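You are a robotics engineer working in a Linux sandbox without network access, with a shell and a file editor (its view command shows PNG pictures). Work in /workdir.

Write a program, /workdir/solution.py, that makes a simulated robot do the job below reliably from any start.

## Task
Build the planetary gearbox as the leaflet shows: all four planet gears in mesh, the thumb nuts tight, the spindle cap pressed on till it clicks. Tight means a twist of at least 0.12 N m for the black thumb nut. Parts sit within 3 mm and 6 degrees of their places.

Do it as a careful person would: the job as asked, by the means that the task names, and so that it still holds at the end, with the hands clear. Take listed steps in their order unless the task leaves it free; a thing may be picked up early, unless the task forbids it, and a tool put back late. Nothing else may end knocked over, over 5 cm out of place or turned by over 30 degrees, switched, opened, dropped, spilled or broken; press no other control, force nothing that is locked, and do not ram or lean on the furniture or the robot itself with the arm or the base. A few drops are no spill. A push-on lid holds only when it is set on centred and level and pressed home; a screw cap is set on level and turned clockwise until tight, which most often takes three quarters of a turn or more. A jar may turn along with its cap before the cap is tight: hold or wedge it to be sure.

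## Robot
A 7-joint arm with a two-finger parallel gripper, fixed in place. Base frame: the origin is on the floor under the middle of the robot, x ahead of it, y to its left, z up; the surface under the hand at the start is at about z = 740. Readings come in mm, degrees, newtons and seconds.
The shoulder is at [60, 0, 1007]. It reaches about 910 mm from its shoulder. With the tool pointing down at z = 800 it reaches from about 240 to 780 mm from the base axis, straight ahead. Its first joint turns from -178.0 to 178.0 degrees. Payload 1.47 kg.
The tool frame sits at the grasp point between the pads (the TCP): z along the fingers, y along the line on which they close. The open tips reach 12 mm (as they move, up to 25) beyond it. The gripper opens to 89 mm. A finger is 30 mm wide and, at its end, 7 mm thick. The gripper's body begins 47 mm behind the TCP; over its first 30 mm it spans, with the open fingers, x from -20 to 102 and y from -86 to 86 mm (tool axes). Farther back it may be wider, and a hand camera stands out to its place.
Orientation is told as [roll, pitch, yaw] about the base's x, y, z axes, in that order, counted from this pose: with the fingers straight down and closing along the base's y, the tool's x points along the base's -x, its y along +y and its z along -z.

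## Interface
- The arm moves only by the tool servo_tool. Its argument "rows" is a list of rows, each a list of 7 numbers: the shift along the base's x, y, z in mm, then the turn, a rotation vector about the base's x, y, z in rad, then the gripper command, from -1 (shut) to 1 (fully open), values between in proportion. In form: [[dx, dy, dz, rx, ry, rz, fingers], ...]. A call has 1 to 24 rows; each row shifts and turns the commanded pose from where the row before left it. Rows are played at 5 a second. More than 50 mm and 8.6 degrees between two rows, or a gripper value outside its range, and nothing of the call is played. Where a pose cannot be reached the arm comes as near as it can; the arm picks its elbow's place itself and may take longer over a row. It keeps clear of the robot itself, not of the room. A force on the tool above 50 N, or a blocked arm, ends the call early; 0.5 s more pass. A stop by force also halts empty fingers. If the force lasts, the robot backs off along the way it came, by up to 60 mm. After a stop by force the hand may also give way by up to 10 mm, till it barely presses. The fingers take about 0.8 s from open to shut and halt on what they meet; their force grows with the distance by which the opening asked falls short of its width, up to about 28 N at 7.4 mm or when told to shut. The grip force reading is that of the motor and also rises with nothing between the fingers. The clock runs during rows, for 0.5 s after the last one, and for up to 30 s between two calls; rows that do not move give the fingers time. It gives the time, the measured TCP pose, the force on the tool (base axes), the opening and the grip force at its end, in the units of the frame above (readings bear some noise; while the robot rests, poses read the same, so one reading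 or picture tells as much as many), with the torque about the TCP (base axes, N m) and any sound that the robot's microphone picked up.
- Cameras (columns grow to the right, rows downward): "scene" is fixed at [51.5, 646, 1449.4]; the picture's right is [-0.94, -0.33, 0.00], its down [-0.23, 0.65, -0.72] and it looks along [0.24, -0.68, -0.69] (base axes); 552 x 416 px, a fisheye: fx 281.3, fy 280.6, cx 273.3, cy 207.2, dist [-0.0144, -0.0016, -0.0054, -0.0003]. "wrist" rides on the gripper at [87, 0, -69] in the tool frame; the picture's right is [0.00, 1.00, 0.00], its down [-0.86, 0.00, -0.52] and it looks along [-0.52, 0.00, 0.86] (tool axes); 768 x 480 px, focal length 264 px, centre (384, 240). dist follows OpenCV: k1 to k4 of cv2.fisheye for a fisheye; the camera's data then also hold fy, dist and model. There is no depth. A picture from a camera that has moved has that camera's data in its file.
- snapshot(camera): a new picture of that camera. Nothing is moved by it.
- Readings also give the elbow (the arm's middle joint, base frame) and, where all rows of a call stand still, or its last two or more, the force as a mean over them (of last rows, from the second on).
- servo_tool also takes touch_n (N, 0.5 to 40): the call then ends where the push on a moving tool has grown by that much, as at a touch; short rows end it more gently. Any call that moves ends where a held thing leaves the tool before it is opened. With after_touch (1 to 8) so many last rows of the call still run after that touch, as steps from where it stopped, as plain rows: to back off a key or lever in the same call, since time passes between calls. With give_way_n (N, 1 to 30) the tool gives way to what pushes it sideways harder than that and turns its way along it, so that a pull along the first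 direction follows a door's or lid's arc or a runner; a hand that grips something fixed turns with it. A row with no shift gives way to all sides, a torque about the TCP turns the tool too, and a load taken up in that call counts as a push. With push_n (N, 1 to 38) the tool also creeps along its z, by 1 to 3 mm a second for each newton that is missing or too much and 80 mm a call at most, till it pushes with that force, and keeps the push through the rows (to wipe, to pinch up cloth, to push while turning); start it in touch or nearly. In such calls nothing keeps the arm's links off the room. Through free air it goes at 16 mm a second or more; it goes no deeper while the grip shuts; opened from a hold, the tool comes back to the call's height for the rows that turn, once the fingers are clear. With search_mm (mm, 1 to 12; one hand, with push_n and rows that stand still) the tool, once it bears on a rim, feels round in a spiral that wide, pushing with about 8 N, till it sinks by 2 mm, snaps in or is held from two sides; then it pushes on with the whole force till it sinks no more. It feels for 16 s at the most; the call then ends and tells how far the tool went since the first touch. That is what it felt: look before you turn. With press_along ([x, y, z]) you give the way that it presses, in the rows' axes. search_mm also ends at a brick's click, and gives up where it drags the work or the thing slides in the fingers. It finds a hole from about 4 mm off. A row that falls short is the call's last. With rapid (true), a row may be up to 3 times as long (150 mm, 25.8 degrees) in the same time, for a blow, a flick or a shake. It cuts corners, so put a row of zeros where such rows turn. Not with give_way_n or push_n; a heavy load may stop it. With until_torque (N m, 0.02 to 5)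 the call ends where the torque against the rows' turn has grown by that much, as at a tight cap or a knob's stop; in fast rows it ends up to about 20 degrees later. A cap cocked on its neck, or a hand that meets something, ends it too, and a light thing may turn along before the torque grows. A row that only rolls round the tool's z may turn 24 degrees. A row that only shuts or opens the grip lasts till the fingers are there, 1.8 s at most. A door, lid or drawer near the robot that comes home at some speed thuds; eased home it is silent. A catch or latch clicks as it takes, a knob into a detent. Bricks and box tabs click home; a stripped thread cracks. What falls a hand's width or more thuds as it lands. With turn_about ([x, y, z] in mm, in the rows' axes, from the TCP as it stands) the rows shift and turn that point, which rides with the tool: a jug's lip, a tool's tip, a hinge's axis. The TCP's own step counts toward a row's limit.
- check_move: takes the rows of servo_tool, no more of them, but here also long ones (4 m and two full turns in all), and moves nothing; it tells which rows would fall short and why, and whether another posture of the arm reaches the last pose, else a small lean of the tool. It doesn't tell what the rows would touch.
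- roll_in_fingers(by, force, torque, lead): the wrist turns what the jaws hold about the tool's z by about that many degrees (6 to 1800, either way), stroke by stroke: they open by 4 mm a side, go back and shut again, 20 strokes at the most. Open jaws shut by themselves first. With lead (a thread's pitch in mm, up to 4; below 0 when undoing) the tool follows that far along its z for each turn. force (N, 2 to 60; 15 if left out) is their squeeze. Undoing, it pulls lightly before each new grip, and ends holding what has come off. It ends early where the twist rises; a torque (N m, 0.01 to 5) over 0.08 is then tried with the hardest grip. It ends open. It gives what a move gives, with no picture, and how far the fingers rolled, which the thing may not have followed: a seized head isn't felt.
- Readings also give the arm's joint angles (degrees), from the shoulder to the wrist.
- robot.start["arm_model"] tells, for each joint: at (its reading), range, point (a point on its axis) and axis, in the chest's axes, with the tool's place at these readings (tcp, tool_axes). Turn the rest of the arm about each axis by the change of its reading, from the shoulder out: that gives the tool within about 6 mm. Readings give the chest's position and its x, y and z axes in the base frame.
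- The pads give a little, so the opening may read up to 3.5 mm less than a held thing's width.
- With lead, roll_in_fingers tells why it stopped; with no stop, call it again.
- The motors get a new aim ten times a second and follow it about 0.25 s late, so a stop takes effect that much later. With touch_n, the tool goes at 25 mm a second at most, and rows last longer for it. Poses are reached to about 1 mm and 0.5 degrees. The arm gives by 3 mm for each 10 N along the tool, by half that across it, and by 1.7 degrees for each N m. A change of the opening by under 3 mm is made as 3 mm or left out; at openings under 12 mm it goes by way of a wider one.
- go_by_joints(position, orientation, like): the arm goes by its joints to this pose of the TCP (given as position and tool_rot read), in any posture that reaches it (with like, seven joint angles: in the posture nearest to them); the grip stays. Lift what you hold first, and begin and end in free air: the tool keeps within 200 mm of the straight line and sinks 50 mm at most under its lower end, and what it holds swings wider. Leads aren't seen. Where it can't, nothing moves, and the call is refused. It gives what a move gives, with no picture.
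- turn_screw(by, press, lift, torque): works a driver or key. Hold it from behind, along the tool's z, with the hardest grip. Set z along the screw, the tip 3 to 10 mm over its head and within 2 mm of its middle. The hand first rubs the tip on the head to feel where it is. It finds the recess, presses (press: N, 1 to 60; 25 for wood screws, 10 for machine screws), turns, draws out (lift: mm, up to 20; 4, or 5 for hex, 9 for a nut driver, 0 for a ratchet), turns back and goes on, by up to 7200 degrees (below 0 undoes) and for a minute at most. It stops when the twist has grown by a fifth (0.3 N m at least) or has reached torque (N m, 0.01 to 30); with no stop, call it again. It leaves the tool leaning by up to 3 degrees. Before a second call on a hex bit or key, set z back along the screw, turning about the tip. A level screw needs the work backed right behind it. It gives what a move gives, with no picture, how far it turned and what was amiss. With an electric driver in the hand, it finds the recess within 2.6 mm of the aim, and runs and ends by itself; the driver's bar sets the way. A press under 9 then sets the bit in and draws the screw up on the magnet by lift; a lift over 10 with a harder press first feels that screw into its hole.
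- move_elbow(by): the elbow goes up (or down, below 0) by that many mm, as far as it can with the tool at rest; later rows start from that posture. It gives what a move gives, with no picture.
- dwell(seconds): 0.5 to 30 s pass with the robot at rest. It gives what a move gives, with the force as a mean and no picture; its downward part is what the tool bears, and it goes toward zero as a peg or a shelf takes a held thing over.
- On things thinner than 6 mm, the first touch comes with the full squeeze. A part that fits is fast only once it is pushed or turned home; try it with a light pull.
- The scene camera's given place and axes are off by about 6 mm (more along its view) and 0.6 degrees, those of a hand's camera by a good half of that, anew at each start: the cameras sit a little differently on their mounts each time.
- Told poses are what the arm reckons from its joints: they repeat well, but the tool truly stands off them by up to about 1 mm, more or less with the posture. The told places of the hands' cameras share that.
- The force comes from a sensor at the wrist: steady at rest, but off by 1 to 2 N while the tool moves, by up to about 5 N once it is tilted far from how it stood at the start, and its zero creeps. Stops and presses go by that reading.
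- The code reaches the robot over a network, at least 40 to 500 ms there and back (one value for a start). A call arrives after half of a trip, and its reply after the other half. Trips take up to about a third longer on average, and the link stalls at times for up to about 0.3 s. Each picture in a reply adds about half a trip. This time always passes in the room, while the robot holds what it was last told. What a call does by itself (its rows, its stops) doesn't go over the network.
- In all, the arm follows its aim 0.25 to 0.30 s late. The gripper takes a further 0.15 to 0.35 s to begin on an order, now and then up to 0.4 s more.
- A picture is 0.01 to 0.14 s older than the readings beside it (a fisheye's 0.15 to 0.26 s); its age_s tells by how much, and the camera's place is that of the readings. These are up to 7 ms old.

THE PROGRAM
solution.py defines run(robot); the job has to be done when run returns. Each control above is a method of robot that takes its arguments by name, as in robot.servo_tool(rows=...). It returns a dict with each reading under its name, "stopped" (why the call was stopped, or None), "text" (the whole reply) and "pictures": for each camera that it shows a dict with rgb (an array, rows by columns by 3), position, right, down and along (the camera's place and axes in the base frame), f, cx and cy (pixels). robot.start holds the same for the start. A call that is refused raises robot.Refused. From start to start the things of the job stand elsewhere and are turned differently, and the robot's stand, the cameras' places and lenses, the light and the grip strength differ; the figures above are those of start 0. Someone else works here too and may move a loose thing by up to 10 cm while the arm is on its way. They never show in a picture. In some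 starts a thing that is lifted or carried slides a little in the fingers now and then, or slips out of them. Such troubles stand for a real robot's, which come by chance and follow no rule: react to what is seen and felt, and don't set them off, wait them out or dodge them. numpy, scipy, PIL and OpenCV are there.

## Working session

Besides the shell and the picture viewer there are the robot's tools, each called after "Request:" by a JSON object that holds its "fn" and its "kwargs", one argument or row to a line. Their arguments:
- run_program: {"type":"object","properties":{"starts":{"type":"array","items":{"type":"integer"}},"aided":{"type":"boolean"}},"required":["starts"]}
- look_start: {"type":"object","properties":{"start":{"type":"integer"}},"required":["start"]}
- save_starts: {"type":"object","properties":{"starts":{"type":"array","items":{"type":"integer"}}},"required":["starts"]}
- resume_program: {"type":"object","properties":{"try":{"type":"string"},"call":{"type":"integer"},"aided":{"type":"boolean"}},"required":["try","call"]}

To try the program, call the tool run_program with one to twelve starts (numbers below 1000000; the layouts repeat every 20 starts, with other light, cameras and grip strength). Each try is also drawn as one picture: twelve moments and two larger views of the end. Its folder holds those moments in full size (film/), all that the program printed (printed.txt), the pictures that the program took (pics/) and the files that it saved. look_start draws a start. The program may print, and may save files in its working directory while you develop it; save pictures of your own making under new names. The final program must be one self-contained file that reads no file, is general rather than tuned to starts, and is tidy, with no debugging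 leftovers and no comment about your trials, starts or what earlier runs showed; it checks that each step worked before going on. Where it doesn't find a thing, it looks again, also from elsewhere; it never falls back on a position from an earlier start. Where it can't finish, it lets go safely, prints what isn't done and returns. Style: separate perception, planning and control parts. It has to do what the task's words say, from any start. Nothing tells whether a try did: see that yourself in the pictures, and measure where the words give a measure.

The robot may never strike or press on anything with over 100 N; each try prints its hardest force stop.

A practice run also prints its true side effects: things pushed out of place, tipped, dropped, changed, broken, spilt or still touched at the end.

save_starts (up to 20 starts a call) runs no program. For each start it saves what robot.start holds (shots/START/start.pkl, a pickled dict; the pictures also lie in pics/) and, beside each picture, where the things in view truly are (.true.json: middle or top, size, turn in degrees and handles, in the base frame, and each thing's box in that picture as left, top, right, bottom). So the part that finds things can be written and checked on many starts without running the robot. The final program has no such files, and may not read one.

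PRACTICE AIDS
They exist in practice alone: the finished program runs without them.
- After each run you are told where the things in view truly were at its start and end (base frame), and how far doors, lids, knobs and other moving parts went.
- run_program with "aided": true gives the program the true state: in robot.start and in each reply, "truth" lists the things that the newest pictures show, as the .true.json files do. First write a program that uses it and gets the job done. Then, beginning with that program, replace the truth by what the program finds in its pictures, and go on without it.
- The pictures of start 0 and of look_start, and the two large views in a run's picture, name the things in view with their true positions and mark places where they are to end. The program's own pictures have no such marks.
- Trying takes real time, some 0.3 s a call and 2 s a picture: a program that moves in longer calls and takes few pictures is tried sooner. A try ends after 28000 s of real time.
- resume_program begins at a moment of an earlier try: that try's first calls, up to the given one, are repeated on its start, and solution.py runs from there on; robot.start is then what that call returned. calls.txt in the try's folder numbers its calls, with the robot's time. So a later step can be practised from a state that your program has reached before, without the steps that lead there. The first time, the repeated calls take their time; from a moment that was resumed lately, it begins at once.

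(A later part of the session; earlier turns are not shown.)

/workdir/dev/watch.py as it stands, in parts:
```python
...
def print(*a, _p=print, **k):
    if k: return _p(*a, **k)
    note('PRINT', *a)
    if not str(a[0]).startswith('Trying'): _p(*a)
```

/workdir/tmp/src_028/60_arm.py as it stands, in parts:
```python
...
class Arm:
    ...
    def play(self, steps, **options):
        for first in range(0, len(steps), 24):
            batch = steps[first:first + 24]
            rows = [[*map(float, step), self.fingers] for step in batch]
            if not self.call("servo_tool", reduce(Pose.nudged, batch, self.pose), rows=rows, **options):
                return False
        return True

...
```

Request:
{"fn": "run_program", "kwargs": {
  "starts": [155,147,148,156,157,158,159,160,161,162,163,164]
}}

```text
start 155: the program ran to its end; ended at 1130 s after 646 calls; force stops 0; side effects: none; picture: runs/031_start155/film.png
truly, at the start (base frame, mm): gearbox base middle [369.0, 257.0, 778.0], turned -2.0 degrees; thrust bearing middle [235.0, 337.0, 759.0], turned -44.0 degrees; planet carrier middle [279.0, 446.0, 761.0], turned 166.0 degrees; ring gear middle [123.0, 547.0, 768.0], turned 53.0 degrees; sun gear middle [71.0, 378.0, 752.0], turned -24.0 degrees; planet gear middle [176.0, 333.0, 756.0], turned 136.0 degrees; planet gear middle [232.0, 508.0, 760.0], turned -112.0 degrees; planet gear middle [434.0, 74.0, 756.0], turned 62.0 degrees; planet gear middle [568.0, -61.0, 756.0], turned -132.0 degrees; top bracket middle [653.0, 95.0, 753.0], turned -45.0 degrees; gearbox crank middle [585.0, 201.0, 765.0], turned 141.0 degrees; black thumb nut middle [650.0, -18.0, 751.0], turned 40.0 degrees; black thumb nut middle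 [535.0, 113.0, 756.0], turned -45.0 degrees; black thumb nut middle [542.0, 43.0, 756.0], turned -27.0 degrees; spindle cap middle [585.0, -23.0, 756.0], turned -45.0 degrees; gear board middle [223.0, 460.0, 750.0], turned -44.0 degrees
truly, at the end (base frame, mm): gearbox base middle [370.0, 256.0, 778.0], turned -2.0 degrees; planet carrier middle [370.0, 256.0, 769.0], turned 88.0 degrees; ring gear middle [371.0, 264.0, 769.0], turned -2.0 degrees; planet gear middle [394.0, 255.0, 774.0], turned -46.0 degrees; planet gear middle [371.0, 280.0, 774.0], turned -106.0 degrees; planet gear middle [346.0, 257.0, 774.0], turned 42.0 degrees; planet gear middle [369.0, 232.0, 774.0], turned -47.0 degrees; top bracket middle [371.0, 269.0, 793.0], turned -2.0 degrees; gearbox crank middle [383.0, 256.0, 813.0], turned -1.0 degrees; black thumb nut middle [416.0, 227.0, 803.0], turned 56.0 degrees; black thumb nut middle [372.0, 310.0, 803.0], turned -75.0 degrees; black thumb nut middle [322.0, 230.0, 803.0], turned -51.0 degrees; spindle cap middle [370.0, 256.0, 813.0], turned -32.0 degrees; gearbox leaflet middle [623.0, 408.0, 873.0], turned -44.0 degrees; gear board middle [223.0, 460.0, 750.0], turned -44.0 degrees; cover board middle [580.0, 99.0, 744.0], turned -45.0 degrees
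The gearbox is built.

start 147: the program ran to its end; ended at 1145 s after 587 calls; force stops 0; side effects: none; picture: runs/031_start147/film.png
truly, at the start (base frame, mm): gearbox base middle [406.0, -99.0, 778.0], turned 84.0 degrees; thrust bearing middle [342.0, 50.0, 759.0], turned -86.0 degrees; planet carrier middle [483.0, 24.0, 760.0], turned 76.0 degrees; ring gear middle [519.0, 262.0, 766.0], turned -162.0 degrees; sun gear middle [320.0, 104.0, 770.0], turned -67.0 degrees; planet gear middle [347.0, 280.0, 757.0], turned 82.0 degrees; planet gear middle [313.0, 159.0, 760.0], turned -116.0 degrees; planet gear middle [298.0, -224.0, 752.0], turned 96.0 degrees; planet gear middle [355.0, -276.0, 760.0], turned 151.0 degrees; top bracket middle [489.0, -381.0, 753.0], turned -90.0 degrees; gearbox crank middle [485.0, -257.0, 765.0], turned 121.0 degrees; black thumb nut middle [414.0, -209.0, 756.0], turned -127.0 degrees; black thumb nut middle [362.0, -365.0, 756.0], turned 85.0 degrees; spindle cap middle [391.0, -422.0, 756.0], turned -27.0 degrees; gearbox leaflet middle [710.0, -83.0, 873.0], turned -87.0 degrees; gear board middle [415.0, 151.0, 750.0], turned -86.0 degrees
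truly, at the end (base frame, mm): gearbox base middle [406.0, -101.0, 778.0], turned 84.0 degrees; planet carrier middle [406.0, -101.0, 769.0], turned 86.0 degrees; ring gear middle [410.0, -108.0, 769.0], turned -156.0 degrees; planet gear middle [404.0, -124.0, 774.0], turned -82.0 degrees; planet gear middle [382.0, -99.0, 774.0], turned -144.0 degrees; planet gear middle [430.0, -103.0, 774.0], turned -82.0 degrees; planet gear middle [408.0, -77.0, 774.0], turned 96.0 degrees; top bracket middle [414.0, -90.0, 793.0], turned -36.0 degrees; gearbox crank middle [407.0, -88.0, 813.0], turned 84.0 degrees; black thumb nut middle [352.0, -95.0, 803.0], turned -173.0 degrees; black thumb nut middle [438.0, -57.0, 803.0], turned -97.0 degrees; black thumb nut middle [428.0, -150.0, 803.0], turned 51.0 degrees; spindle cap middle [406.0, -101.0, 813.0], turned -66.0 degrees; gearbox leaflet middle [710.0, -83.0, 873.0], turned -87.0 degrees; cover board middle [440.0, -327.0, 744.0], turned -90.0 degrees; gear board middle [415.0, 151.0, 750.0], turned -86.0 degrees
The gearbox is built.

start 148: the program ran to its end; ended at 1059 s after 547 calls; force stops 0; side effects: none; picture: runs/031_start148/film.png
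truly, at the start (base frame, mm): gearbox base middle [441.0, -41.0, 778.0], turned 85.0 degrees; thrust bearing middle [328.0, 111.0, 759.0], turned -94.0 degrees; planet carrier middle [464.0, 171.0, 761.0], turned 76.0 degrees; ring gear middle [444.0, 319.0, 768.0], turned -21.0 degrees; sun gear middle [335.0, 176.0, 770.0], turned -94.0 degrees; planet gear middle [343.0, 301.0, 760.0], turned -94.0 degrees; planet gear middle [338.0, 239.0, 760.0], turned -94.0 degrees; planet gear middle [386.0, -155.0, 757.0], turned 167.0 degrees; planet gear middle [336.0, -176.0, 760.0], turned -86.0 degrees; top bracket middle [479.0, -345.0, 753.0], turned -90.0 degrees; gearbox crank middle [513.0, -230.0, 765.0], turned 46.0 degrees; black thumb nut middle [436.0, -166.0, 756.0], turned -128.0 degrees; black thumb nut middle [307.0, -223.0, 752.0], turned 90.0 degrees; black thumb nut middle [388.0, -342.0, 756.0], turned 163.0 degrees; spindle cap middle [348.0, -380.0, 756.0], turned -90.0 degrees; gear board middle [415.0, 200.0, 750.0], turned -94.0 degrees
truly, at the end (base frame, mm): gearbox base middle [441.0, -42.0, 778.0], turned 85.0 degrees; planet carrier middle [442.0, -42.0, 769.0], turned 85.0 degrees; ring gear middle [446.0, -35.0, 769.0], turned -35.0 degrees; planet gear middle [440.0, -66.0, 774.0], turned 130.0 degrees; planet gear middle [418.0, -40.0, 774.0], turned -142.0 degrees; planet gear middle [466.0, -44.0, 774.0], turned -170.0 degrees; top bracket middle [449.0, -31.0, 793.0], turned -35.0 degrees; gearbox crank middle [442.0, -29.0, 813.0], turned 85.0 degrees; black thumb nut middle [387.0, -37.0, 803.0], turned -172.0 degrees; black thumb nut middle [472.0, 2.0, 803.0], turned -48.0 degrees; black thumb nut middle [464.0, -91.0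, 803.0], turned 136.0 degrees; spindle cap middle [441.0, -42.0, 813.0], turned -98.0 degrees; gearbox leaflet middle [705.0, -107.0, 873.0], turned -94.0 degrees; cover board middle [430.0, -290.0, 744.0], turned -90.0 degrees; gear board middle [415.0, 200.0, 750.0], turned -94.0 degrees
The gearbox is built.

start 156: the program ran to its end; ended at 955 s after 508 calls; force stops 0; side effects: none; picture: runs/031_start156/film.png
truly, at the start (base frame, mm): gearbox base middle [523.0, 373.0, 778.0], turned 130.0 degrees; thrust bearing middle [311.0, 395.0, 759.0], turned -46.0 degrees; planet carrier middle [368.0, 481.0, 761.0], turned 147.0 degrees; ring gear middle [321.0, 677.0, 765.0], turned -42.0 degrees; sun gear middle [268.0, 443.0, 770.0], turned -46.0 degrees; planet gear middle [132.0, 548.0, 751.0], turned 114.0 degrees; planet gear middle [264.0, 595.0, 760.0], turned 20.0 degrees; planet gear middle [533.0, 136.0, 760.0], turned 62.0 degrees; planet gear middle [634.0, 139.0, 760.0], turned 155.0 degrees; top bracket middle [724.0, 165.0, 753.0], turned -45.0 degrees; gearbox crank middle [651.0, 225.0, 765.0], turned 62.0 degrees; black thumb nut middle [655.0, 34.0, 756.0], turned -18.0 degrees; black thumb nut middle [607.0, 297.0, 756.0], turned 4.0 degrees; black thumb nut middle [612.0, 92.0, 756.0], turned -45.0 degrees; spindle cap middle [692.0, 80.0, 756.0], turned 61.0 degrees; gearbox leaflet middle [651.0, 534.0, 873.0], turned -50.0 degrees
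truly, at the end (base frame, mm): gearbox base middle [523.0, 373.0, 778.0], turned 130.0 degrees; planet carrier middle [523.0, 373.0, 769.0], turned 130.0 degrees; ring gear middle [530.0, 370.0, 769.0], turned -110.0 degrees; planet gear middle [538.0, 355.0, 774.0], turned -5.0 degrees; planet gear middle [505.0, 358.0, 774.0], turned -5.0 degrees; planet gear middle [507.0, 391.0, 774.0], turned -125.0 degrees; top bracket middle [521.0, 387.0, 793.0], turned 10.0 degrees; gearbox crank middle [514.0, 383.0, 813.0], turned 130.0 degrees; black thumb nut middle [482.0, 338.0, 803.0], turned -38.0 degrees; black thumb nut middle [574.0, 354.0, 803.0], turned -77.0 degrees; gear board middle [303.0, 519.0, 750.0], turned -46.0 degrees; cover board middle [651.0, 170.0, 744.0], turned -45.0 degrees; gearbox leaflet middle [651.0, 534.0, 873.0], turned -50.0 degrees
The gearbox is built.

start 157: the program ran to its end; ended at 1020 s after 497 calls; force stops 0; side effects: none; picture: runs/031_start157/film.png
truly, at the start (base frame, mm): gearbox base middle [398.0, 252.0, 778.0], turned -43.0 degrees; thrust bearing middle [237.0, 329.0, 759.0], turned -45.0 degrees; planet carrier middle [361.0, 385.0, 758.0], turned -46.0 degrees; ring gear middle [241.0, 587.0, 768.0], turned -8.0 degrees; sun gear middle [192.0, 376.0, 770.0], turned -45.0 degrees; planet gear middle [57.0, 474.0, 757.0], turned 90.0 degrees; planet gear middle [146.0, 419.0, 760.0], turned -45.0 degrees; planet gear middle [516.0, 218.0, 757.0], turned -130.0 degrees; planet gear middle [465.0, 106.0, 760.0], turned 110.0 degrees; top bracket middle [660.0, 95.0, 753.0], turned -42.0 degrees; gearbox crank middle [609.0, 203.0, 765.0], turned -151.0 degrees; black thumb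 nut middle [502.0, 150.0, 756.0], turned -42.0 degrees; black thumb nut middle [568.0, 69.0, 756.0], turned 104.0 degrees; black thumb nut middle [541.0, 20.0, 756.0], turned 34.0 degrees; spindle cap middle [617.0, 1.0, 756.0], turned 108.0 degrees; cover board middle [587.0, 95.0, 744.0], turned -42.0 degrees
truly, at the end (base frame, mm): gearbox base middle [399.0, 251.0, 778.0], turned -44.0 degrees; planet carrier middle [399.0, 251.0, 769.0], turned -134.0 degrees; ring gear middle [405.0, 257.0, 769.0], turned -44.0 degrees; planet gear middle [382.0, 234.0, 774.0], turned 62.0 degrees; planet gear middle [416.0, 268.0, 774.0], turned -89.0 degrees; planet gear middle [382.0, 268.0, 774.0], turned -179.0 degrees; planet gear middle [416.0, 235.0, 774.0], turned 62.0 degrees; top bracket middle [409.0, 261.0, 793.0], turned -44.0 degrees; gearbox crank middle [408.0, 242.0, 813.0], turned -45.0 degrees; black thumb nut middle [436.0, 290.0, 803.0], turned -73.0 degrees; black thumb nut middle [346.0, 264.0, 803.0], turned 79.0 degrees; black thumb nut middle [414.0, 200.0, 803.0], turned -14.0 degrees; spindle cap middle [399.0, 251.0, 813.0], turned 81.0 degrees; gearbox leaflet middle [642.0, 418.0, 873.0], turned -43.0 degrees; cover board middle [587.0, 95.0, 744.0], turned -42.0 degrees; gear board middle [226.0, 453.0, 750.0], turned -45.0 degrees
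The gearbox is built.

start 158: the program ran to its end; ended at 1086 s after 505 calls; force stops 0; side effects: none; picture: runs/031_start158/film.png
truly, at the start (base frame, mm): gearbox base middle [493.0, 295.0, 778.0], turned -5.0 degrees; thrust bearing middle [303.0, 327.0, 759.0], turned -47.0 degrees; planet carrier middle [337.0, 467.0, 761.0], turned -65.0 degrees; ring gear middle [263.0, 571.0, 768.0], turned 101.0 degrees; sun gear middle [273.0, 369.0, 770.0], turned 36.0 degrees; planet gear middle [126.0, 476.0, 757.0], turned 98.0 degrees; planet gear middle [215.0, 420.0, 760.0], turned -47.0 degrees; planet gear middle [514.0, 111.0, 760.0], turned 161.0 degrees; planet gear middle [549.0, 46.0, 760.0], turned 77.0 degrees; top bracket middle [724.0, 95.0, 753.0], turned -45.0 degrees; gearbox crank middle [654.0, 207.0, 765.0], turned 118.0 degrees; black thumb nut middle [588.0, 178.0, 756.0], turned 23.0 degrees; black thumb nut middle [584.0, 85.0, 756.0], turned 97.0 degrees; black thumb nut middle [612.0, 21.0, 756.0], turned -45.0 degrees; spindle cap middle [665.0, 11.0, 756.0], turned -45.0 degrees; gear board middle [296.0, 451.0, 750.0], turned -47.0 degrees
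truly, at the end (base frame, mm): gearbox base middle [494.0, 294.0, 778.0], turned -5.0 degrees; planet carrier middle [494.0, 295.0, 769.0], turned -94.0 degrees; ring gear middle [487.0, 291.0, 769.0], turned 115.0 degrees; planet gear middle [518.0, 293.0, 774.0], turned 8.0 degrees; planet gear middle [492.0, 271.0, 774.0], turned -22.0 degrees; planet gear middle [496.0, 319.0, 774.0], turned -142.0 degrees; planet gear middle [470.0, 296.0, 774.0], turned 68.0 degrees; top bracket middle [495.0, 308.0, 793.0], turned -5.0 degrees; gearbox crank middle [507.0, 294.0, 813.0], turned -6.0 degrees; black thumb nut middle [445.0, 272.0, 803.0], turned -46.0 degrees; black thumb nut middle [498.0, 348.0, 803.0], turned 101.0 degrees; black thumb nut middle [538.0, 263.0, 803.0], turned -85.0 degrees; spindle cap middle [494.0, 294.0, 813.0], turned -36.0 degrees; gear board middle [295.0, 451.0, 750.0], turned -47.0 degrees; gearbox leaflet middle [586.0, 540.0, 873.0], turned -45.0 degrees; cover board middle [651.0, 99.0, 744.0], turned -45.0 degrees
The gearbox is built.

start 159: the program ran to its end; ended at 968 s after 518 calls; force stops 0; side effects: none; picture: runs/031_start159/film.png
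truly, at the start (base frame, mm): gearbox base middle [575.0, 328.0, 778.0], turned -153.0 degrees; thrust bearing middle [368.0, 342.0, 759.0], turned -47.0 degrees; planet carrier middle [373.0, 451.0, 761.0], turned 60.0 degrees; ring gear middle [326.0, 596.0, 768.0], turned -65.0 degrees; sun gear middle [322.0, 361.0, 770.0], turned -24.0 degrees; planet gear middle [239.0, 481.0, 760.0], turned -47.0 degrees; planet gear middle [245.0, 401.0, 753.0], turned 126.0 degrees; planet gear middle [579.0, 103.0, 760.0], turned 35.0 degrees; planet gear middle [636.0, 87.0, 760.0], turned 82.0 degrees; top bracket middle [794.0, 95.0, 753.0], turned -45.0 degrees; gearbox crank middle [757.0, 200.0, 765.0], turned 173.0 degrees; black thumb nut middle [701.0, 38.0, 756.0], turned -29.0 degrees; gear board middle [362.0, 466.0, 750.0], turned -47.0 degrees
truly, at the end (base frame, mm): gearbox base middle [575.0, 328.0, 778.0], turned -154.0 degrees; planet carrier middle [575.0, 328.0, 769.0], turned 28.0 degrees; ring gear middle [579.0, 321.0, 769.0], turned -154.0 degrees; planet gear middle [554.0, 317.0, 774.0], turned -80.0 degrees; planet gear middle [564.0, 349.0, 774.0], turned 159.0 degrees; top bracket middle [583.0, 339.0, 793.0], turned -34.0 degrees; gearbox crank middle [564.0, 322.0, 813.0], turned -154.0 degrees; black thumb nut middle [521.0, 332.0, 803.0], turned 32.0 degrees; black thumb nut middle [605.0, 373.0, 803.0], turned 105.0 degrees; black thumb nut middle [599.0, 279.0, 803.0], turned -75.0 degrees; spindle cap middle [575.0, 328.0, 813.0], turned -49.0 degrees; gear board middle [362.0, 466.0, 750.0], turned -47.0 degrees
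The gearbox is built.

start 160: the program ran to its end; ended at 1025 s after 504 calls; force stops 0; side effects: none; picture: runs/031_start160/film.png
truly, at the start (base frame, mm): gearbox base middle [432.0, 303.0, 778.0], turned -39.0 degrees; thrust bearing middle [289.0, 366.0, 759.0], turned -35.0 degrees; planet carrier middle [375.0, 450.0, 761.0], turned -88.0 degrees; ring gear middle [217.0, 611.0, 768.0], turned 40.0 degrees; sun gear middle [237.0, 405.0, 770.0], turned -35.0 degrees; planet gear middle [121.0, 485.0, 760.0], turned -35.0 degrees; planet gear middle [179.0, 416.0, 760.0], turned -92.0 degrees; planet gear middle [476.0, 123.0, 756.0], turned -62.0 degrees; planet gear middle [583.0, 270.0, 756.0], turned -78.0 degrees; top bracket middle [708.0, 125.0, 753.0], turned -47.0 degrees; gearbox crank middle [623.0, 220.0, 765.0], turned -168.0 degrees; black thumb nut middle [557.0, 94.0, 756.0], turned 94.0 degrees; black thumb nut middle [588.0, 136.0, 756.0], turned 27.0 degrees; black thumb nut middle [593.0, 57.0, 756.0], turned -47.0 degrees; spindle cap middle [635.0, 11.0, 756.0], turned -47.0 degrees; gear board middle [257.0, 486.0, 750.0], turned -35.0 degrees
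truly, at the end (base frame, mm): gearbox base middle [433.0, 303.0, 778.0], turned -39.0 degrees; planet carrier middle [433.0, 303.0, 769.0], turned -128.0 degrees; ring gear middle [438.0, 310.0, 769.0], turned -39.0 degrees; planet gear middle [452.0, 288.0, 774.0], turned -174.0 degrees; planet gear middle [418.0, 285.0, 774.0], turned -24.0 degrees; planet gear middle [414.0, 318.0, 774.0], turned -145.0 degrees; top bracket middle [442.0, 314.0, 793.0], turned -39.0 degrees; gearbox crank middle [443.0, 295.0, 813.0], turned -40.0 degrees; black thumb nut middle [380.0, 311.0, 803.0], turned 73.0 degrees; black thumb nut middle [467.0, 345.0, 803.0], turned 1.0 degrees; black thumb nut middle [452.0, 253.0, 803.0], turned -81.0 degrees; spindle cap middle [433.0, 303.0, 813.0], turned -71.0 degrees; gearbox leaflet middle [653.0, 477.0, 873.0], turned -42.0 degrees; gear board middle [257.0, 486.0, 750.0], turned -35.0 degrees; cover board middle [635.0, 133.0, 744.0], turned -47.0 degrees
The gearbox is built.

start 161: the program ran to its end; ended at 941 s after 491 calls; force stops 0; side effects: none; picture: runs/031_start161/film.png
truly, at the start (base frame, mm): gearbox base middle [546.0, 335.0, 778.0], turned -137.0 degrees; thrust bearing middle [390.0, 408.0, 759.0], turned -41.0 degrees; planet carrier middle [457.0, 540.0, 761.0], turned -23.0 degrees; ring gear middle [284.0, 643.0, 767.0], turned 77.0 degrees; sun gear middle [304.0, 460.0, 770.0], turned -110.0 degrees; planet gear middle [623.0, 133.0, 760.0], turned 142.0 degrees; planet gear middle [761.0, 11.0, 756.0], turned -152.0 degrees; top bracket middle [785.0, 177.0, 753.0], turned -37.0 degrees; gearbox crank middle [689.0, 270.0, 765.0], turned -37.0 degrees; black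 thumb nut middle [622.0, 255.0, 756.0], turned -65.0 degrees; black thumb nut middle [577.0, 217.0, 750.0], turned 102.0 degrees; black thumb nut middle [701.0, 71.0, 756.0], turned -146.0 degrees; gear board middle [370.0, 530.0, 750.0], turned -41.0 degrees; cover board middle [712.0, 171.0, 744.0], turned -37.0 degrees; gearbox leaflet middle [771.0, 533.0, 873.0], turned -31.0 degrees
truly, at the end (base frame, mm): gearbox base middle [546.0, 335.0, 778.0], turned -137.0 degrees; planet carrier middle [546.0, 335.0, 769.0], turned -48.0 degrees; ring gear middle [549.0, 343.0, 769.0], turned -17.0 degrees; planet gear middle [529.0, 319.0, 774.0], turned 118.0 degrees; planet gear middle [530.0, 352.0, 774.0], turned 88.0 degrees; top bracket middle [551.0, 348.0, 793.0], turned -17.0 degrees; gearbox crank middle [537.0, 326.0, 813.0], turned -137.0 degrees; black thumb nut middle [494.0, 323.0, 803.0], turned 106.0 degrees; gear board middle [370.0, 530.0, 750.0], turned -41.0 degrees
truly, parts that move: brown mailer left front ear turns from 90 (shut) to 0 (open) degrees: -0 at the start, -0 to -0 on the way, -0 at the end; brown mailer left inner wall turns from 90 (shut) to 0 (open) degrees: 0 at the start, 0 to 0 on the way, 0 at the end; brown mailer front wall turns from 90 (shut) to 0 (open) degrees: 0 at the start, 0 to 0 on the way, 0 at the end; brown mailer right front ear turns from 90 (shut) to 0 (open) degrees: -0 at the start, -0 to -0 on the way, -0 at the end
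The gearbox is built.

start 162: the program ran to its end; ended at 1041 s after 481 calls; force stops 0; side effects: none; picture: runs/031_start162/film.png
truly, at the start (base frame, mm): gearbox base middle [346.0, 288.0, 778.0], turned 93.0 degrees; thrust bearing middle [201.0, 344.0, 759.0], turned -45.0 degrees; planet carrier middle [248.0, 444.0, 761.0], turned -55.0 degrees; ring gear middle [161.0, 599.0, 768.0], turned 110.0 degrees; sun gear middle [157.0, 391.0, 770.0], turned -45.0 degrees; planet gear middle [29.0, 499.0, 756.0], turned -30.0 degrees; planet gear middle [119.0, 428.0, 760.0], turned 102.0 degrees; planet gear middle [436.0, 138.0, 760.0], turned -74.0 degrees; planet gear middle [465.0, 87.0, 760.0], turned 124.0 degrees; top bracket middle [619.0, 133.0, 753.0], turned -42.0 degrees; gearbox crank middle [551.0, 200.0, 765.0], turned -95.0 degrees; black thumb nut middle [483.0, 168.0, 756.0], turned 31.0 degrees; black thumb nut middle [525.0, 103.0, 756.0], turned 51.0 degrees; black thumb nut middle [511.0, 55.0, 756.0], turned -42.0 degrees; spindle cap middle [579.0, 17.0, 756.0], turned 178.0 degrees; gearbox leaflet middle [562.0, 521.0, 873.0], turned -51.0 degrees
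truly, at the end (base frame, mm): gearbox base middle [346.0, 288.0, 778.0], turned 93.0 degrees; planet carrier middle [346.0, 288.0, 769.0], turned -87.0 degrees; ring gear middle [338.0, 288.0, 769.0], turned 93.0 degrees; planet gear middle [370.0, 289.0, 774.0], turned -132.0 degrees; planet gear middle [347.0, 265.0, 774.0], turned 108.0 degrees; planet gear middle [345.0, 312.0, 774.0], turned -12.0 degrees; planet gear middle [322.0, 287.0, 774.0], turned 107.0 degrees; top bracket middle [353.0, 301.0, 793.0], turned -27.0 degrees; gearbox crank middle [345.0, 301.0, 813.0], turned 92.0 degrees; black thumb nut middle [292.0, 285.0, 803.0], turned -5.0 degrees; black thumb nut middle [375.0, 243.0, 803.0], turned 7.0 degrees; black thumb nut middle [371.0, 336.0, 803.0], turned -172.0 degrees; spindle cap middle [346.0, 288.0, 813.0], turned -100.0 degrees; gearbox leaflet middle [562.0, 521.0, 873.0], turned -51.0 degrees; gear board middle [191.0, 468.0, 750.0], turned -45.0 degrees; cover board middle [546.0, 134.0, 744.0], turned -42.0 degrees
The gearbox is built.

start 163: the program ran to its end; ended at 1124 s after 556 calls; force stops 0; side effects: none; picture: runs/031_start163/film.png
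truly, at the start (base frame, mm): gearbox base middle [460.0, 386.0, 778.0], turned -52.0 degrees; thrust bearing middle [272.0, 435.0, 759.0], turned -45.0 degrees; planet carrier middle [350.0, 476.0, 761.0], turned 168.0 degrees; ring gear middle [206.0, 687.0, 768.0], turned 57.0 degrees; sun gear middle [204.0, 523.0, 770.0], turned 82.0 degrees; planet gear middle [117.0, 551.0, 760.0], turned 67.0 degrees; planet gear middle [155.0, 496.0, 757.0], turned -118.0 degrees; planet gear middle [441.0, 212.0, 757.0], turned -137.0 degrees; planet gear middle [666.0, 63.0, 756.0], turned 85.0 degrees; top bracket middle [688.0, 201.0, 753.0], turned -45.0 degrees; gearbox crank middle [615.0, 331.0, 765.0], turned -77.0 degrees; black thumb nut middle [532.0, 309.0, 751.0], turned -139.0 degrees; black thumb nut middle [570.0, 219.0, 756.0], turned -45.0 degrees; black thumb nut middle [577.0, 127.0, 756.0], turned -45.0 degrees; spindle cap middle [612.0, 157.0, 756.0], turned 152.0 degrees; gear board middle [262.0, 559.0, 750.0], turned -45.0 degrees
truly, at the end (base frame, mm): gearbox base middle [461.0, 386.0, 778.0], turned -52.0 degrees; planet carrier middle [461.0, 386.0, 769.0], turned 127.0 degrees; ring gear middle [454.0, 390.0, 769.0], turned 68.0 degrees; planet gear middle [447.0, 405.0, 774.0], turned 83.0 degrees; planet gear middle [442.0, 372.0, 774.0], turned -125.0 degrees; planet gear middle [481.0, 401.0, 774.0], turned 114.0 degrees; top bracket middle [472.0, 395.0, 793.0], turned -52.0 degrees; gearbox crank middle [470.0, 376.0, 813.0], turned -53.0 degrees; black thumb nut middle [469.0, 333.0, 803.0], turned -131.0 degrees; black thumb nut middle [504.0, 420.0, 803.0], turned -97.0 degrees; black thumb nut middle [411.0, 406.0, 803.0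], turned -64.0 degrees; spindle cap middle [461.0, 386.0, 813.0], turned -103.0 degrees; cover board middle [615.0, 205.0, 744.0], turned -45.0 degrees; gear board middle [262.0, 559.0, 750.0], turned -45.0 degrees; gearbox leaflet middle [654.0, 530.0, 873.0], turned -49.0 degrees
The gearbox is built.

start 164: the program ran to its end; ended at 829 s after 479 calls; force stops 0; side effects: none; picture: runs/031_start164/film.png
truly, at the start (base frame, mm): gearbox base middle [483.0, 216.0, 778.0], turned -63.0 degrees; thrust bearing middle [333.0, 279.0, 759.0], turned -47.0 degrees; planet carrier middle [398.0, 327.0, 761.0], turned 57.0 degrees; ring gear middle [294.0, 512.0, 768.0], turned 135.0 degrees; sun gear middle [262.0, 322.0, 770.0], turned -29.0 degrees; planet gear middle [175.0, 450.0, 756.0], turned -57.0 degrees; planet gear middle [245.0, 372.0, 760.0], turned -47.0 degrees; planet gear middle [744.0, -32.0, 760.0], turned -55.0 degrees; planet gear middle [554.0, 115.0, 760.0], turned -67.0 degrees; top bracket middle [746.0, 72.0, 753.0], turned -41.0 degrees; gearbox crank middle [674.0, 167.0, 765.0], turned -77.0 degrees; black thumb nut middle [600.0, 166.0, 756.0], turned -103.0 degrees; black thumb nut middle [626.0, 81.0, 756.0], turned -41.0 degrees; black thumb nut middle [640.0, -10.0, 756.0], turned -41.0 degrees; spindle cap middle [687.0, -50.0, 756.0], turned -41.0 degrees; cover board middle [672.0, 71.0, 744.0], turned -41.0 degrees
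truly, at the end (base frame, mm): gearbox base middle [484.0, 215.0, 778.0], turned -63.0 degrees; planet carrier middle [484.0, 216.0, 769.0], turned 27.0 degrees; ring gear middle [484.0, 207.0, 769.0], turned 177.0 degrees; planet gear middle [495.0, 194.0, 774.0], turned -168.0 degrees; planet gear middle [473.0, 237.0, 774.0], turned -19.0 degrees; planet gear middle [463.0, 204.0, 774.0], turned -18.0 degrees; planet gear middle [505.0, 226.0, 774.0], turned -49.0 degrees; top bracket middle [496.0, 222.0, 793.0], turned -63.0 degrees; gearbox crank middle [490.0, 204.0, 813.0], turned -63.0 degrees; black thumb nut middle [532.0, 240.0, 803.0], turned -162.0 degrees; black thumb nut middle [439.0, 245.0, 803.0], turned -70.0 degrees; black thumb nut middle [481.0, 162.0, 803.0], turned -84.0 degrees; spindle cap middle [484.0, 215.0, 813.0], turned 64.0 degrees; gear board middle [325.0, 403.0, 750.0], turned -47.0 degrees; cover board middle [672.0, 71.0, 744.0], turned -41.0 degrees; gearbox leaflet middle [687.0, 467.0, 873.0], turned -56.0 degrees
The gearbox is built.
```

```bash
cd /workdir && cat > tmp/t54.py <<'E'
import re,sys,glob,numpy as np
for r in sorted(sum([glob.glob(f'runs/{x}_start*') for x in sys.argv[1:]],[])):
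    out=[];n=0;second=0;B=[];sb=[]
    for l in open(r+'/log.txt'):
        if "'until_torque': 0.18" in l: out.append('S' if 'torque grew' in l else 'f')
        m=re.search(r'== twist_borne +-> (\S+)',l)
        if m: out.append(m[1].lstrip('0'))
        m=re.search(r'== tighten +-> (\S+)',l)
        if m: out.append('|' if m[1]=='True' else 'FAIL|')
        if '== fit_held' in l: n+=1
        if '== check_held' in l: second+=n>1; n=0
        m=re.search(r"check_built +-> True \[\('base', \[([^\]]*)\], (\S+),",l)
        if m: B.append([*map(float,m[1].split(',')),float(m[2])])
        if 'SETBACK' in l: sb.append(l.split('SETBACK')[1].strip()[4:28])
        if re.search(r"heard[^}]*(crack|thud)",l): sb.append(re.search(r"crack|thud",l)[0])
    B=np.array(B)
    print(r[-3:],' '.join(out),'2nd',second,'base',np.round(B[-1]-B[0],1),'pre-nut',np.round(B[-9]-B[0],1),sb)
E
python tmp/t54.py 031; grep -B6 "check_held" runs/031_start155/log.txt | grep -E "fit_held|check_held" | cut -c1-150 | sed -n 38,62p
```

```text
147 .14 S | .13 f f S | .14 f S | 2nd 0 base [ 1.1 -0.6 -0.3] pre-nut [ 1.9 -0.7  0.1] ['ring slipped out of the ', 'sun slipped out of the f', 'planet is no longer wher', 'planet slipped out of th', 'crank is no longer where']
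148 .22 S | .21 S | .23 S | 2nd 0 base [ 1.1 -1.5  0.2] pre-nut [ 0.6 -0.6  0.4] ['cap did not go onto the ']
155 .26 S | .22 S | .21 S | 2nd 1 base [ 0.4 -0.7 -0.2] pre-nut [ 0.2 -0.1  0. ] ['fingers did not get roun', 'sun slipped out of the f', 'planet slipped out of th', 'bracket slipped out of t']
156 .02 .23 S | .22 S | .22 S | 2nd 0 base [-0.7  1.   0. ] pre-nut [0.3 0.6 0. ] []
157 .18 S | .17 S | .19 S | 2nd 0 base [ 0.1  0.4 -0.3] pre-nut [0.  0.1 0. ] []
158 .21 S | .18 S | .17 S | 2nd 0 base [ 0.2  0.  -0.2] pre-nut [ 0.3 -0.2 -0.1] ['fingers did not get roun']
159 .12 S | .12 f f S | .14 S | 2nd 0 base [ 0.3 -0.4 -0.9] pre-nut [0.3 0.2 0. ] []
160 .21 S | .19 S | .21 S | 2nd 0 base [ 0.4  1.1 -0.2] pre-nut [0.3 0.7 0. ] ['ring slipped out of the ', 'planet is no longer wher']
161 .19 S | .16 S | .18 S | 2nd 0 base [ 0.7 -0.8 -0.4] pre-nut [0.5 0.1 0. ] []
162 .20 S | .19 S | .20 S | 2nd 0 base [ 0.6 -0.8 -0.3] pre-nut [-0.4  0.2 -0.1] []
163 .17 S | .20 S | .19 S | 2nd 0 base [1.7 0.2 0.4] pre-nut [0.7 0.6 0. ] ['fingers did not get roun', 'sun is no longer where i']
164 .18 S | .13 f S | .16 S | 2nd 0 base [ 1.7 -0.8  0. ] pre-nut [ 0.4  0.8 -0.1] []
[483s #272] == check_held  -> True p[-0.   0.1 40.3] axis[-0.3 -0. ] yaw75.1 s0.58 cpu0.1
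[492s #275] == fit_held  -> (<planet p[ 0.08  0.1  40.29] yaw79.6 tilt179.6 s0.51>, True)  cpu0.1
[492s #275] == check_held  -> True p[ 0.1  0.1 40.3] axis[-0.4  0.1] yaw74.7 s0.51 cpu0.1
[524s #300] == fit_held  -> (<bracket p[34.69  0.22 26.23] yaw72.7 tilt179.8 s0.64>, True)  cpu0.0
[524s #300] == check_held  -> True p[34.7  0.2 26.2] axis[0.  0.2] yaw-90.0 s0.64 cpu0.0
[531s #303] == fit_held  -> (<bracket p[34.7   0.21 26.27] yaw-26.5 tilt179.8 s0.72>, True)  cpu0.0
[531s #303] == check_held  -> True p[34.7  0.2 26.3] axis[0.2 0.1] yaw-90.1 s0.72 cpu0.0
[551s #317] == fit_held  -> (<nut p[-0.17  0.16 32.45] yaw-178.9 tilt179.7 s0.74>, True)  cpu0.0
[551s #317] == check_held  -> True p[-0.2  0.2 32.5] axis[-0.3 -0. ] yaw15.0 s0.74 cpu0.0
[558s #320] == fit_held  -> (<nut p[-0.15  0.15 32.5 ] yaw159.1 tilt179.9 s0.57>, True)  cpu0.0
[558s #320] == check_held  -> True p[-0.1  0.1 32.5] axis[-0.1  0. ] yaw15.0 s0.57 cpu0.0
[689s #390] == fit_held  -> (<nut p[ 0.09  0.2  29.18] yaw107.2 tilt179.8 s0.73>, True)  cpu0.0
[689s #390] == check_held  -> True p[ 0.1  0.2 29.2] axis[-0.2  0.1] yaw0.0 s0.73 cpu0.0
[697s #393] == fit_held  -> (<nut p[-2.94  0.04 28.4 ] yaw179.7 tilt153.1 s0.46>, False)  cpu0.2
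[700s #395] == fit_held  -> (<nut p[ 0.09  0.17 29.25] yaw38.5 tilt179.9 s0.52>, True)  cpu0.0
[700s #395] == check_held  -> True p[ 0.1  0.2 29.2] axis[-0.   0.1] yaw0.0 s0.52 cpu0.3
[841s #466] == fit_held  -> (<nut p[ 4.62  0.27 28.6 ] yaw-140.8 tilt155.3 s0.75>, True)  cpu0.0
[841s #466] == check_held  -> True p[ 4.6  0.3 28.6] axis[24.  -0.1] yaw-42.6 s0.75 cpu0.0
[866s #483] == fit_held  -> (<nut p[-0.28  0.16 32.36] yaw-170.0 tilt179.7 s0.73>, True)  cpu0.0
[866s #483] == check_held  -> True p[-0.3  0.2 32.4] axis[-0.3 -0. ] yaw-0.0 s0.73 cpu0.0
[872s #485] == fit_held  -> (<nut p[-0.25  0.22 32.42] yaw-178.0 tilt180.0 s0.49>, True)  cpu0.0
[872s #485] == check_held  -> True p[-0.3  0.2 32.4] axis[-0. -0.] yaw-0.0 s0.49 cpu0.0
[1000s #558] == fit_held  -> (<crank p[-0.36 -0.08 26.11] yaw-97.6 tilt179.9 s0.56>, True)  cpu0.1
[1000s #558] == check_held  -> True p[-0.4 -0.1 26.1] axis[0.1 0.1] yaw0.1 s0.56 cpu0.1
[1007s #561] == fit_held  -> (<crank p[-0.36  0.02 26.1 ] yaw179.1 tilt179.8 s0.59>, True)  cpu0.1
```

View /workdir/runs/031_start161/film.png

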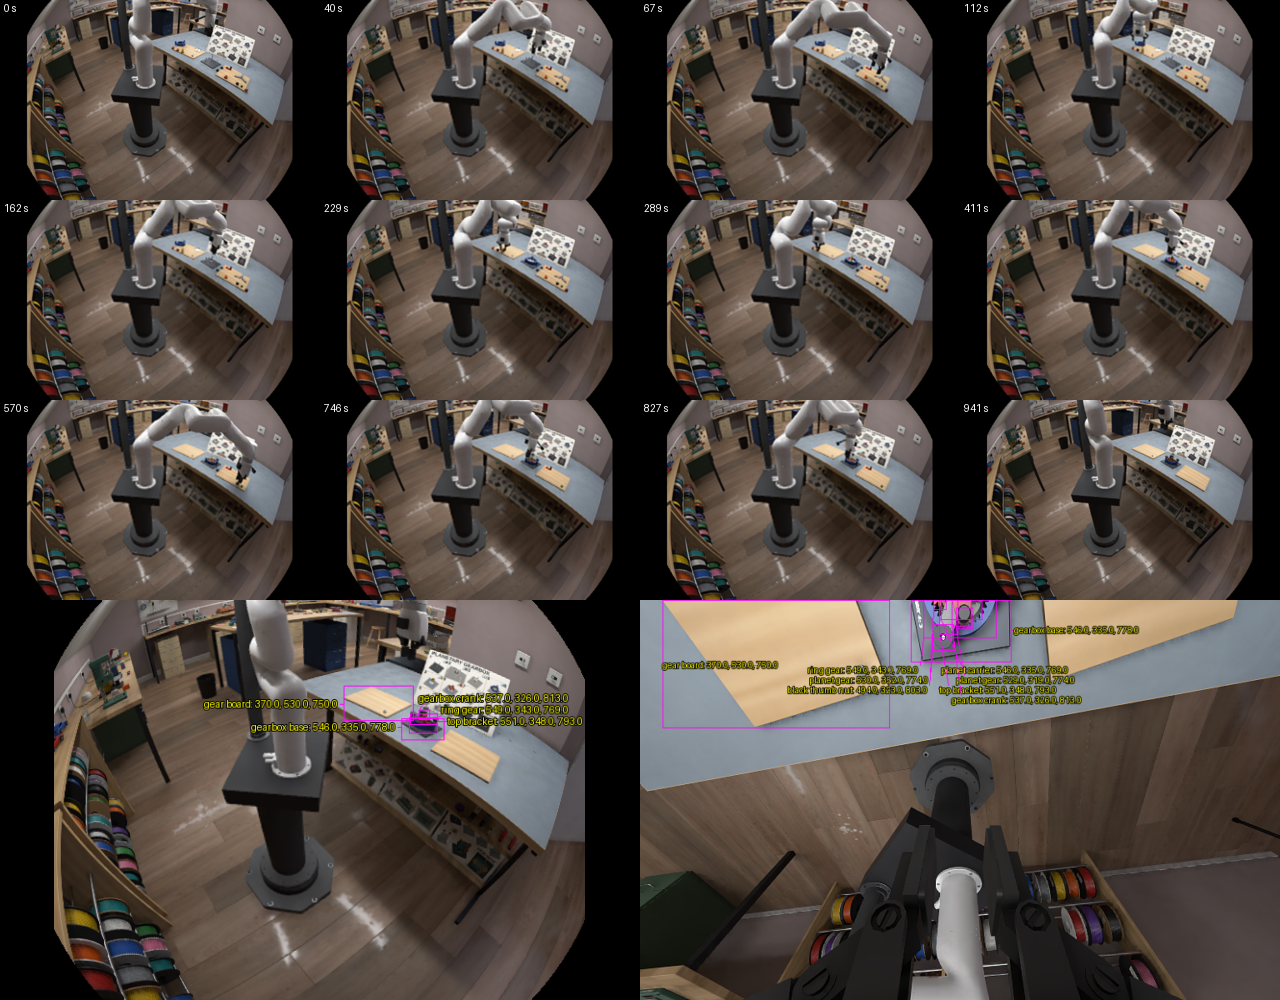

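```bash
cd /workdir && sed -n '/choose (cap)/,$p' runs/031_start148/log.txt | grep -v "   snap" | sed -e 's/ q \[[^]]*\]//' -e 's/servo_tool//' | grep -E "==|!!|touch_n" | grep -v fit_held | cut -c1-210; grep -n -A22 "def viewpoint" src/50_plan.py; for r in runs/0{25,28,31}_start*; do echo -n "${r: -3}:"; sed -n '/choose (cap)/,$p' $r/log.txt | grep -o "== lower  -> [-0-9.]*" | awk '{printf "%s,", $4}'; echo -n " "; done
```

```text
[954s #489] == choose (cap) -> (<cap p[ 347.88 -380.24  749.4 ] yaw5.1 tilt0.1 s0.75>, <grip w18 c0.0 lean0 p[ 0.   0.  29.2]>, True)  cpu0.9
[964s #492] == seen cap [ 0.3 -0.5 -0. ] [0.  0.  1.1] s0.72
[968s #494]     {'touch_n': 5, 'n': 6, 'd': [-0.0, 0.1, -25.0]} -> [348.3, -381.0, 779.2] [0.0, 0.1, 126.0] F [0.3, 0.0, 0.4] T [-0.02, 0.06, -0.01] w 26.4 0.0   
[970s #497] == check_held  -> True p[ 0.2 -0.  29.5] axis[0.3 0. ] yaw-60.0 s0.62 cpu0.0
[978s #500] == check_held  -> True p[ 0.2  0.  29.5] axis[ 0.2 -0. ] yaw-60.0 s0.51 cpu0.0
[978s #500] == check_built  -> True [('base', [441.4, -41.3], 85.0, 0.76), ('carrier', [441.4, -41.0], 10.6, 0.52), ('sun', [441.1, -40.8], -0.7, 0.53)] cpu0.0
[982s #502]     {'touch_n': 6, 'n': 8, 'd': [0.0, 0.0, -18.0]} -> [441.6, -41.3, 844.6] [0.1, 0.2, 99.7] F [-0.1, -1.7, 1.4] T [-0.04, 0.08, -0.01] w 18.0 27.9 {'stopped in row 5': "the force on the tool change
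[982s #502] == lower  -> 9.12  cpu0.0
[985s #505] == check_held  -> True p[ 0.2  0.1 29.4] axis[0.2 0. ] yaw-60.0 s0.50 cpu0.0
[985s #505] == check_built  -> True [('base', [441.5, -41.5], 85.0, 0.76), ('carrier', [441.5, -41.2], 10.6, 0.52), ('sun', [441.2, -41.0], -0.7, 0.53)] cpu0.0
[989s #507]     {'touch_n': 6, 'n': 8, 'd': [0.0, 0.0, -18.0]} -> [441.8, -40.8, 845.4] [0.0, 0.2, 99.8] F [-0.1, -0.8, 1.0] T [-0.03, 0.05, -0.01] w 18.0 27.4 {'stopped in row 4': "the force on the tool change
[989s #507] == lower  -> 9.95  cpu0.0
[992s #510] == check_held  -> True p[ 0.2 -0.  29.5] axis[0.1 0.1] yaw-60.0 s0.52 cpu0.0
[992s #510] == check_built  -> True [('base', [441.5, -41.2], 84.9, 0.76), ('carrier', [441.5, -40.9], 10.6, 0.52), ('sun', [441.2, -40.7], -0.7, 0.53)] cpu0.0
[996s #512]     {'touch_n': 6, 'n': 8, 'd': [0.0, 0.0, -18.0]} -> [442.0, -40.4, 845.5] [0.2, 0.1, 100.3] F [0.0, 0.0, 1.4] T [-0.01, 0.05, -0.02] w 18.0 27.9 {'stopped in row 4': "the force on the tool changed
[996s #512] == lower  -> 10.01  cpu0.0
[997s #513] !! SETBACK the cap did not go onto the spindle
[1007s #517]     {'touch_n': 4, 'n': 6, 'd': [0.0, -0.0, -13.0]} -> [496.5, -289.2, 778.9] [0.2, 0.2, 149.9] F [-0.6, 0.4, 2.9] T [0.02, 0.05, -0.01] w 18.0 28.2   
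[1017s #525] == inspect (cap, [ 495.47 -288.  ], (0, 70)) -> <cap p[ 495.88 -288.53  748.61] yaw-2.9 tilt0.1 s0.74>  cpu1.1
[1017s #525] == find  -> <cap p[ 495.88 -288.53  748.61] yaw-2.9 tilt0.1 s0.74>  cpu1.2
[1017s #525] == choose (cap) -> (<cap p[ 495.88 -288.53  748.61] yaw-2.9 tilt0.1 s0.74>, <grip w18 c0.0 lean0 p[ 0.   0.  29.2]>, True)  cpu1.2
[1022s #527] == seen cap [ 0.2 -0.1 -0. ] [ 0.   0.  -0.8] s0.63
[1026s #529]     {'touch_n': 5, 'n': 7, 'd': [-0.0, 0.0, -25.0]} -> [497.3, -289.1, 777.5] [-0.1, -0.1, 146.3] F [0.2, -0.1, 0.3] T [0.01, 0.05, -0.01] w 27.2 0.1   
[1029s #532] == check_held  -> True p[-0.6 -0.  28.7] axis[-0. -0.] yaw-30.0 s0.61 cpu0.0
[1036s #535] == check_held  -> True p[-0.6 -0.1 28.7] axis[-0.3  0.1] yaw-30.0 s0.51 cpu0.0
[1036s #535] == check_built  -> True [('base', [441.5, -41.9], 85.0, 0.76), ('carrier', [441.5, -41.5], 10.6, 0.52), ('sun', [441.2, -41.3], -0.7, 0.53)] cpu0.0
[1040s #537]     {'touch_n': 6, 'n': 7, 'd': [0.0, -0.0, -18.0]} -> [441.7, -43.3, 835.8] [-0.2, -0.2, 114.9] F [0.1, -0.3, 1.2] T [-0.03, 0.03, 0.0] w 18.0 28.8 {'stopped in row 6': "the force on the tool chan
[1040s #537] == lower  -> 1.13  cpu0.0
[1049s #541]     {'touch_n': 15, 'n': 13, 'd': [-0.0, -0.0, -23.5]} -> [442.1, -41.4, 845.5] [0.2, 0.0, 114.9] F [-0.6, 0.1, 1.4] T [-0.01, 0.06, -0.01] w 0.0 22.2 {'heard': 'snap', 'stopped in row 13': "the fo
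[1053s #544] == put_on    cpu0.2
333:    def viewpoint(self, spot, height, side=0.0, aside=0.0):
334-        """A tool pose from which the camera sees a spot from above, clear of the fingers."""
335-        tool = self.linkage.posed(np.r_[spot[:2], TABLE_Z + height], side) @ Pose([-25, aside, 0])
336-        tool = tool.shifted(self.bench.headroom(tool, FULL_OPENING) * UP)
337-        return self.linkage.within_reach(clear_of_leaflet(self.bench, tool, FULL_OPENING))
338-
339-    def search_spots(self, near):
340-        """Spots that cover the boards and the table round them, beginning at `near`."""
341-        spots = near[:2] + 150 * (np.indices((13, 13)).reshape(2, -1).T - 6)
342-        spots = [spot for spot in spots[outside(self.bench.area, spots) < 130]
343-                 if 250 < self.linkage.distance(np.r_[spot, 0]) < 780]
344-        return [near[:2], *sorted(spots, key=lambda spot: np.linalg.norm(spot - near[:2]) or np.inf)]
345-
346-    def strain(self, tool):
347-        """A cost for wrist angles far from the middle of their range."""
348-        lean, side = self.linkage.attitude(tool)
349-        lean = np.degrees(np.linalg.norm(lean))
350-        return (side / 100) ** 2 + (lean / 35) ** 2 if abs(side) < 155 and lean < 66 else np.inf
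351-
352-    def reaches(self, tool):
353-        """Whether the arm gets there with its wrist clear of everything."""
354-        joints = self.linkage.posture(tool)
355-        if joints is None:
132:0.56, 133:-0.10, 134:0.90, 135:1.68, 136:10.29,1.70, 137:1.50, 138:1.29, 139:1.65, 140:1.70, 141:0.96, 142:0.37, 143:0.75, 144:1.06, 145:0.92, 146:1.82, 147:0.98, 148:7.90, 149:0.70, 150:1.88, 151:1.02, 152:0.96, 153:0.28, 154:1.46, 155: 147:2.18, 148:9.12,9.95,10.01,1.13, 155:1.71, 156:1.31, 157:0.93, 158:2.03, 159:1.62, 160:1.83, 161:1.28, 162:0.82, 163:1.77, 164:1.47, 
```

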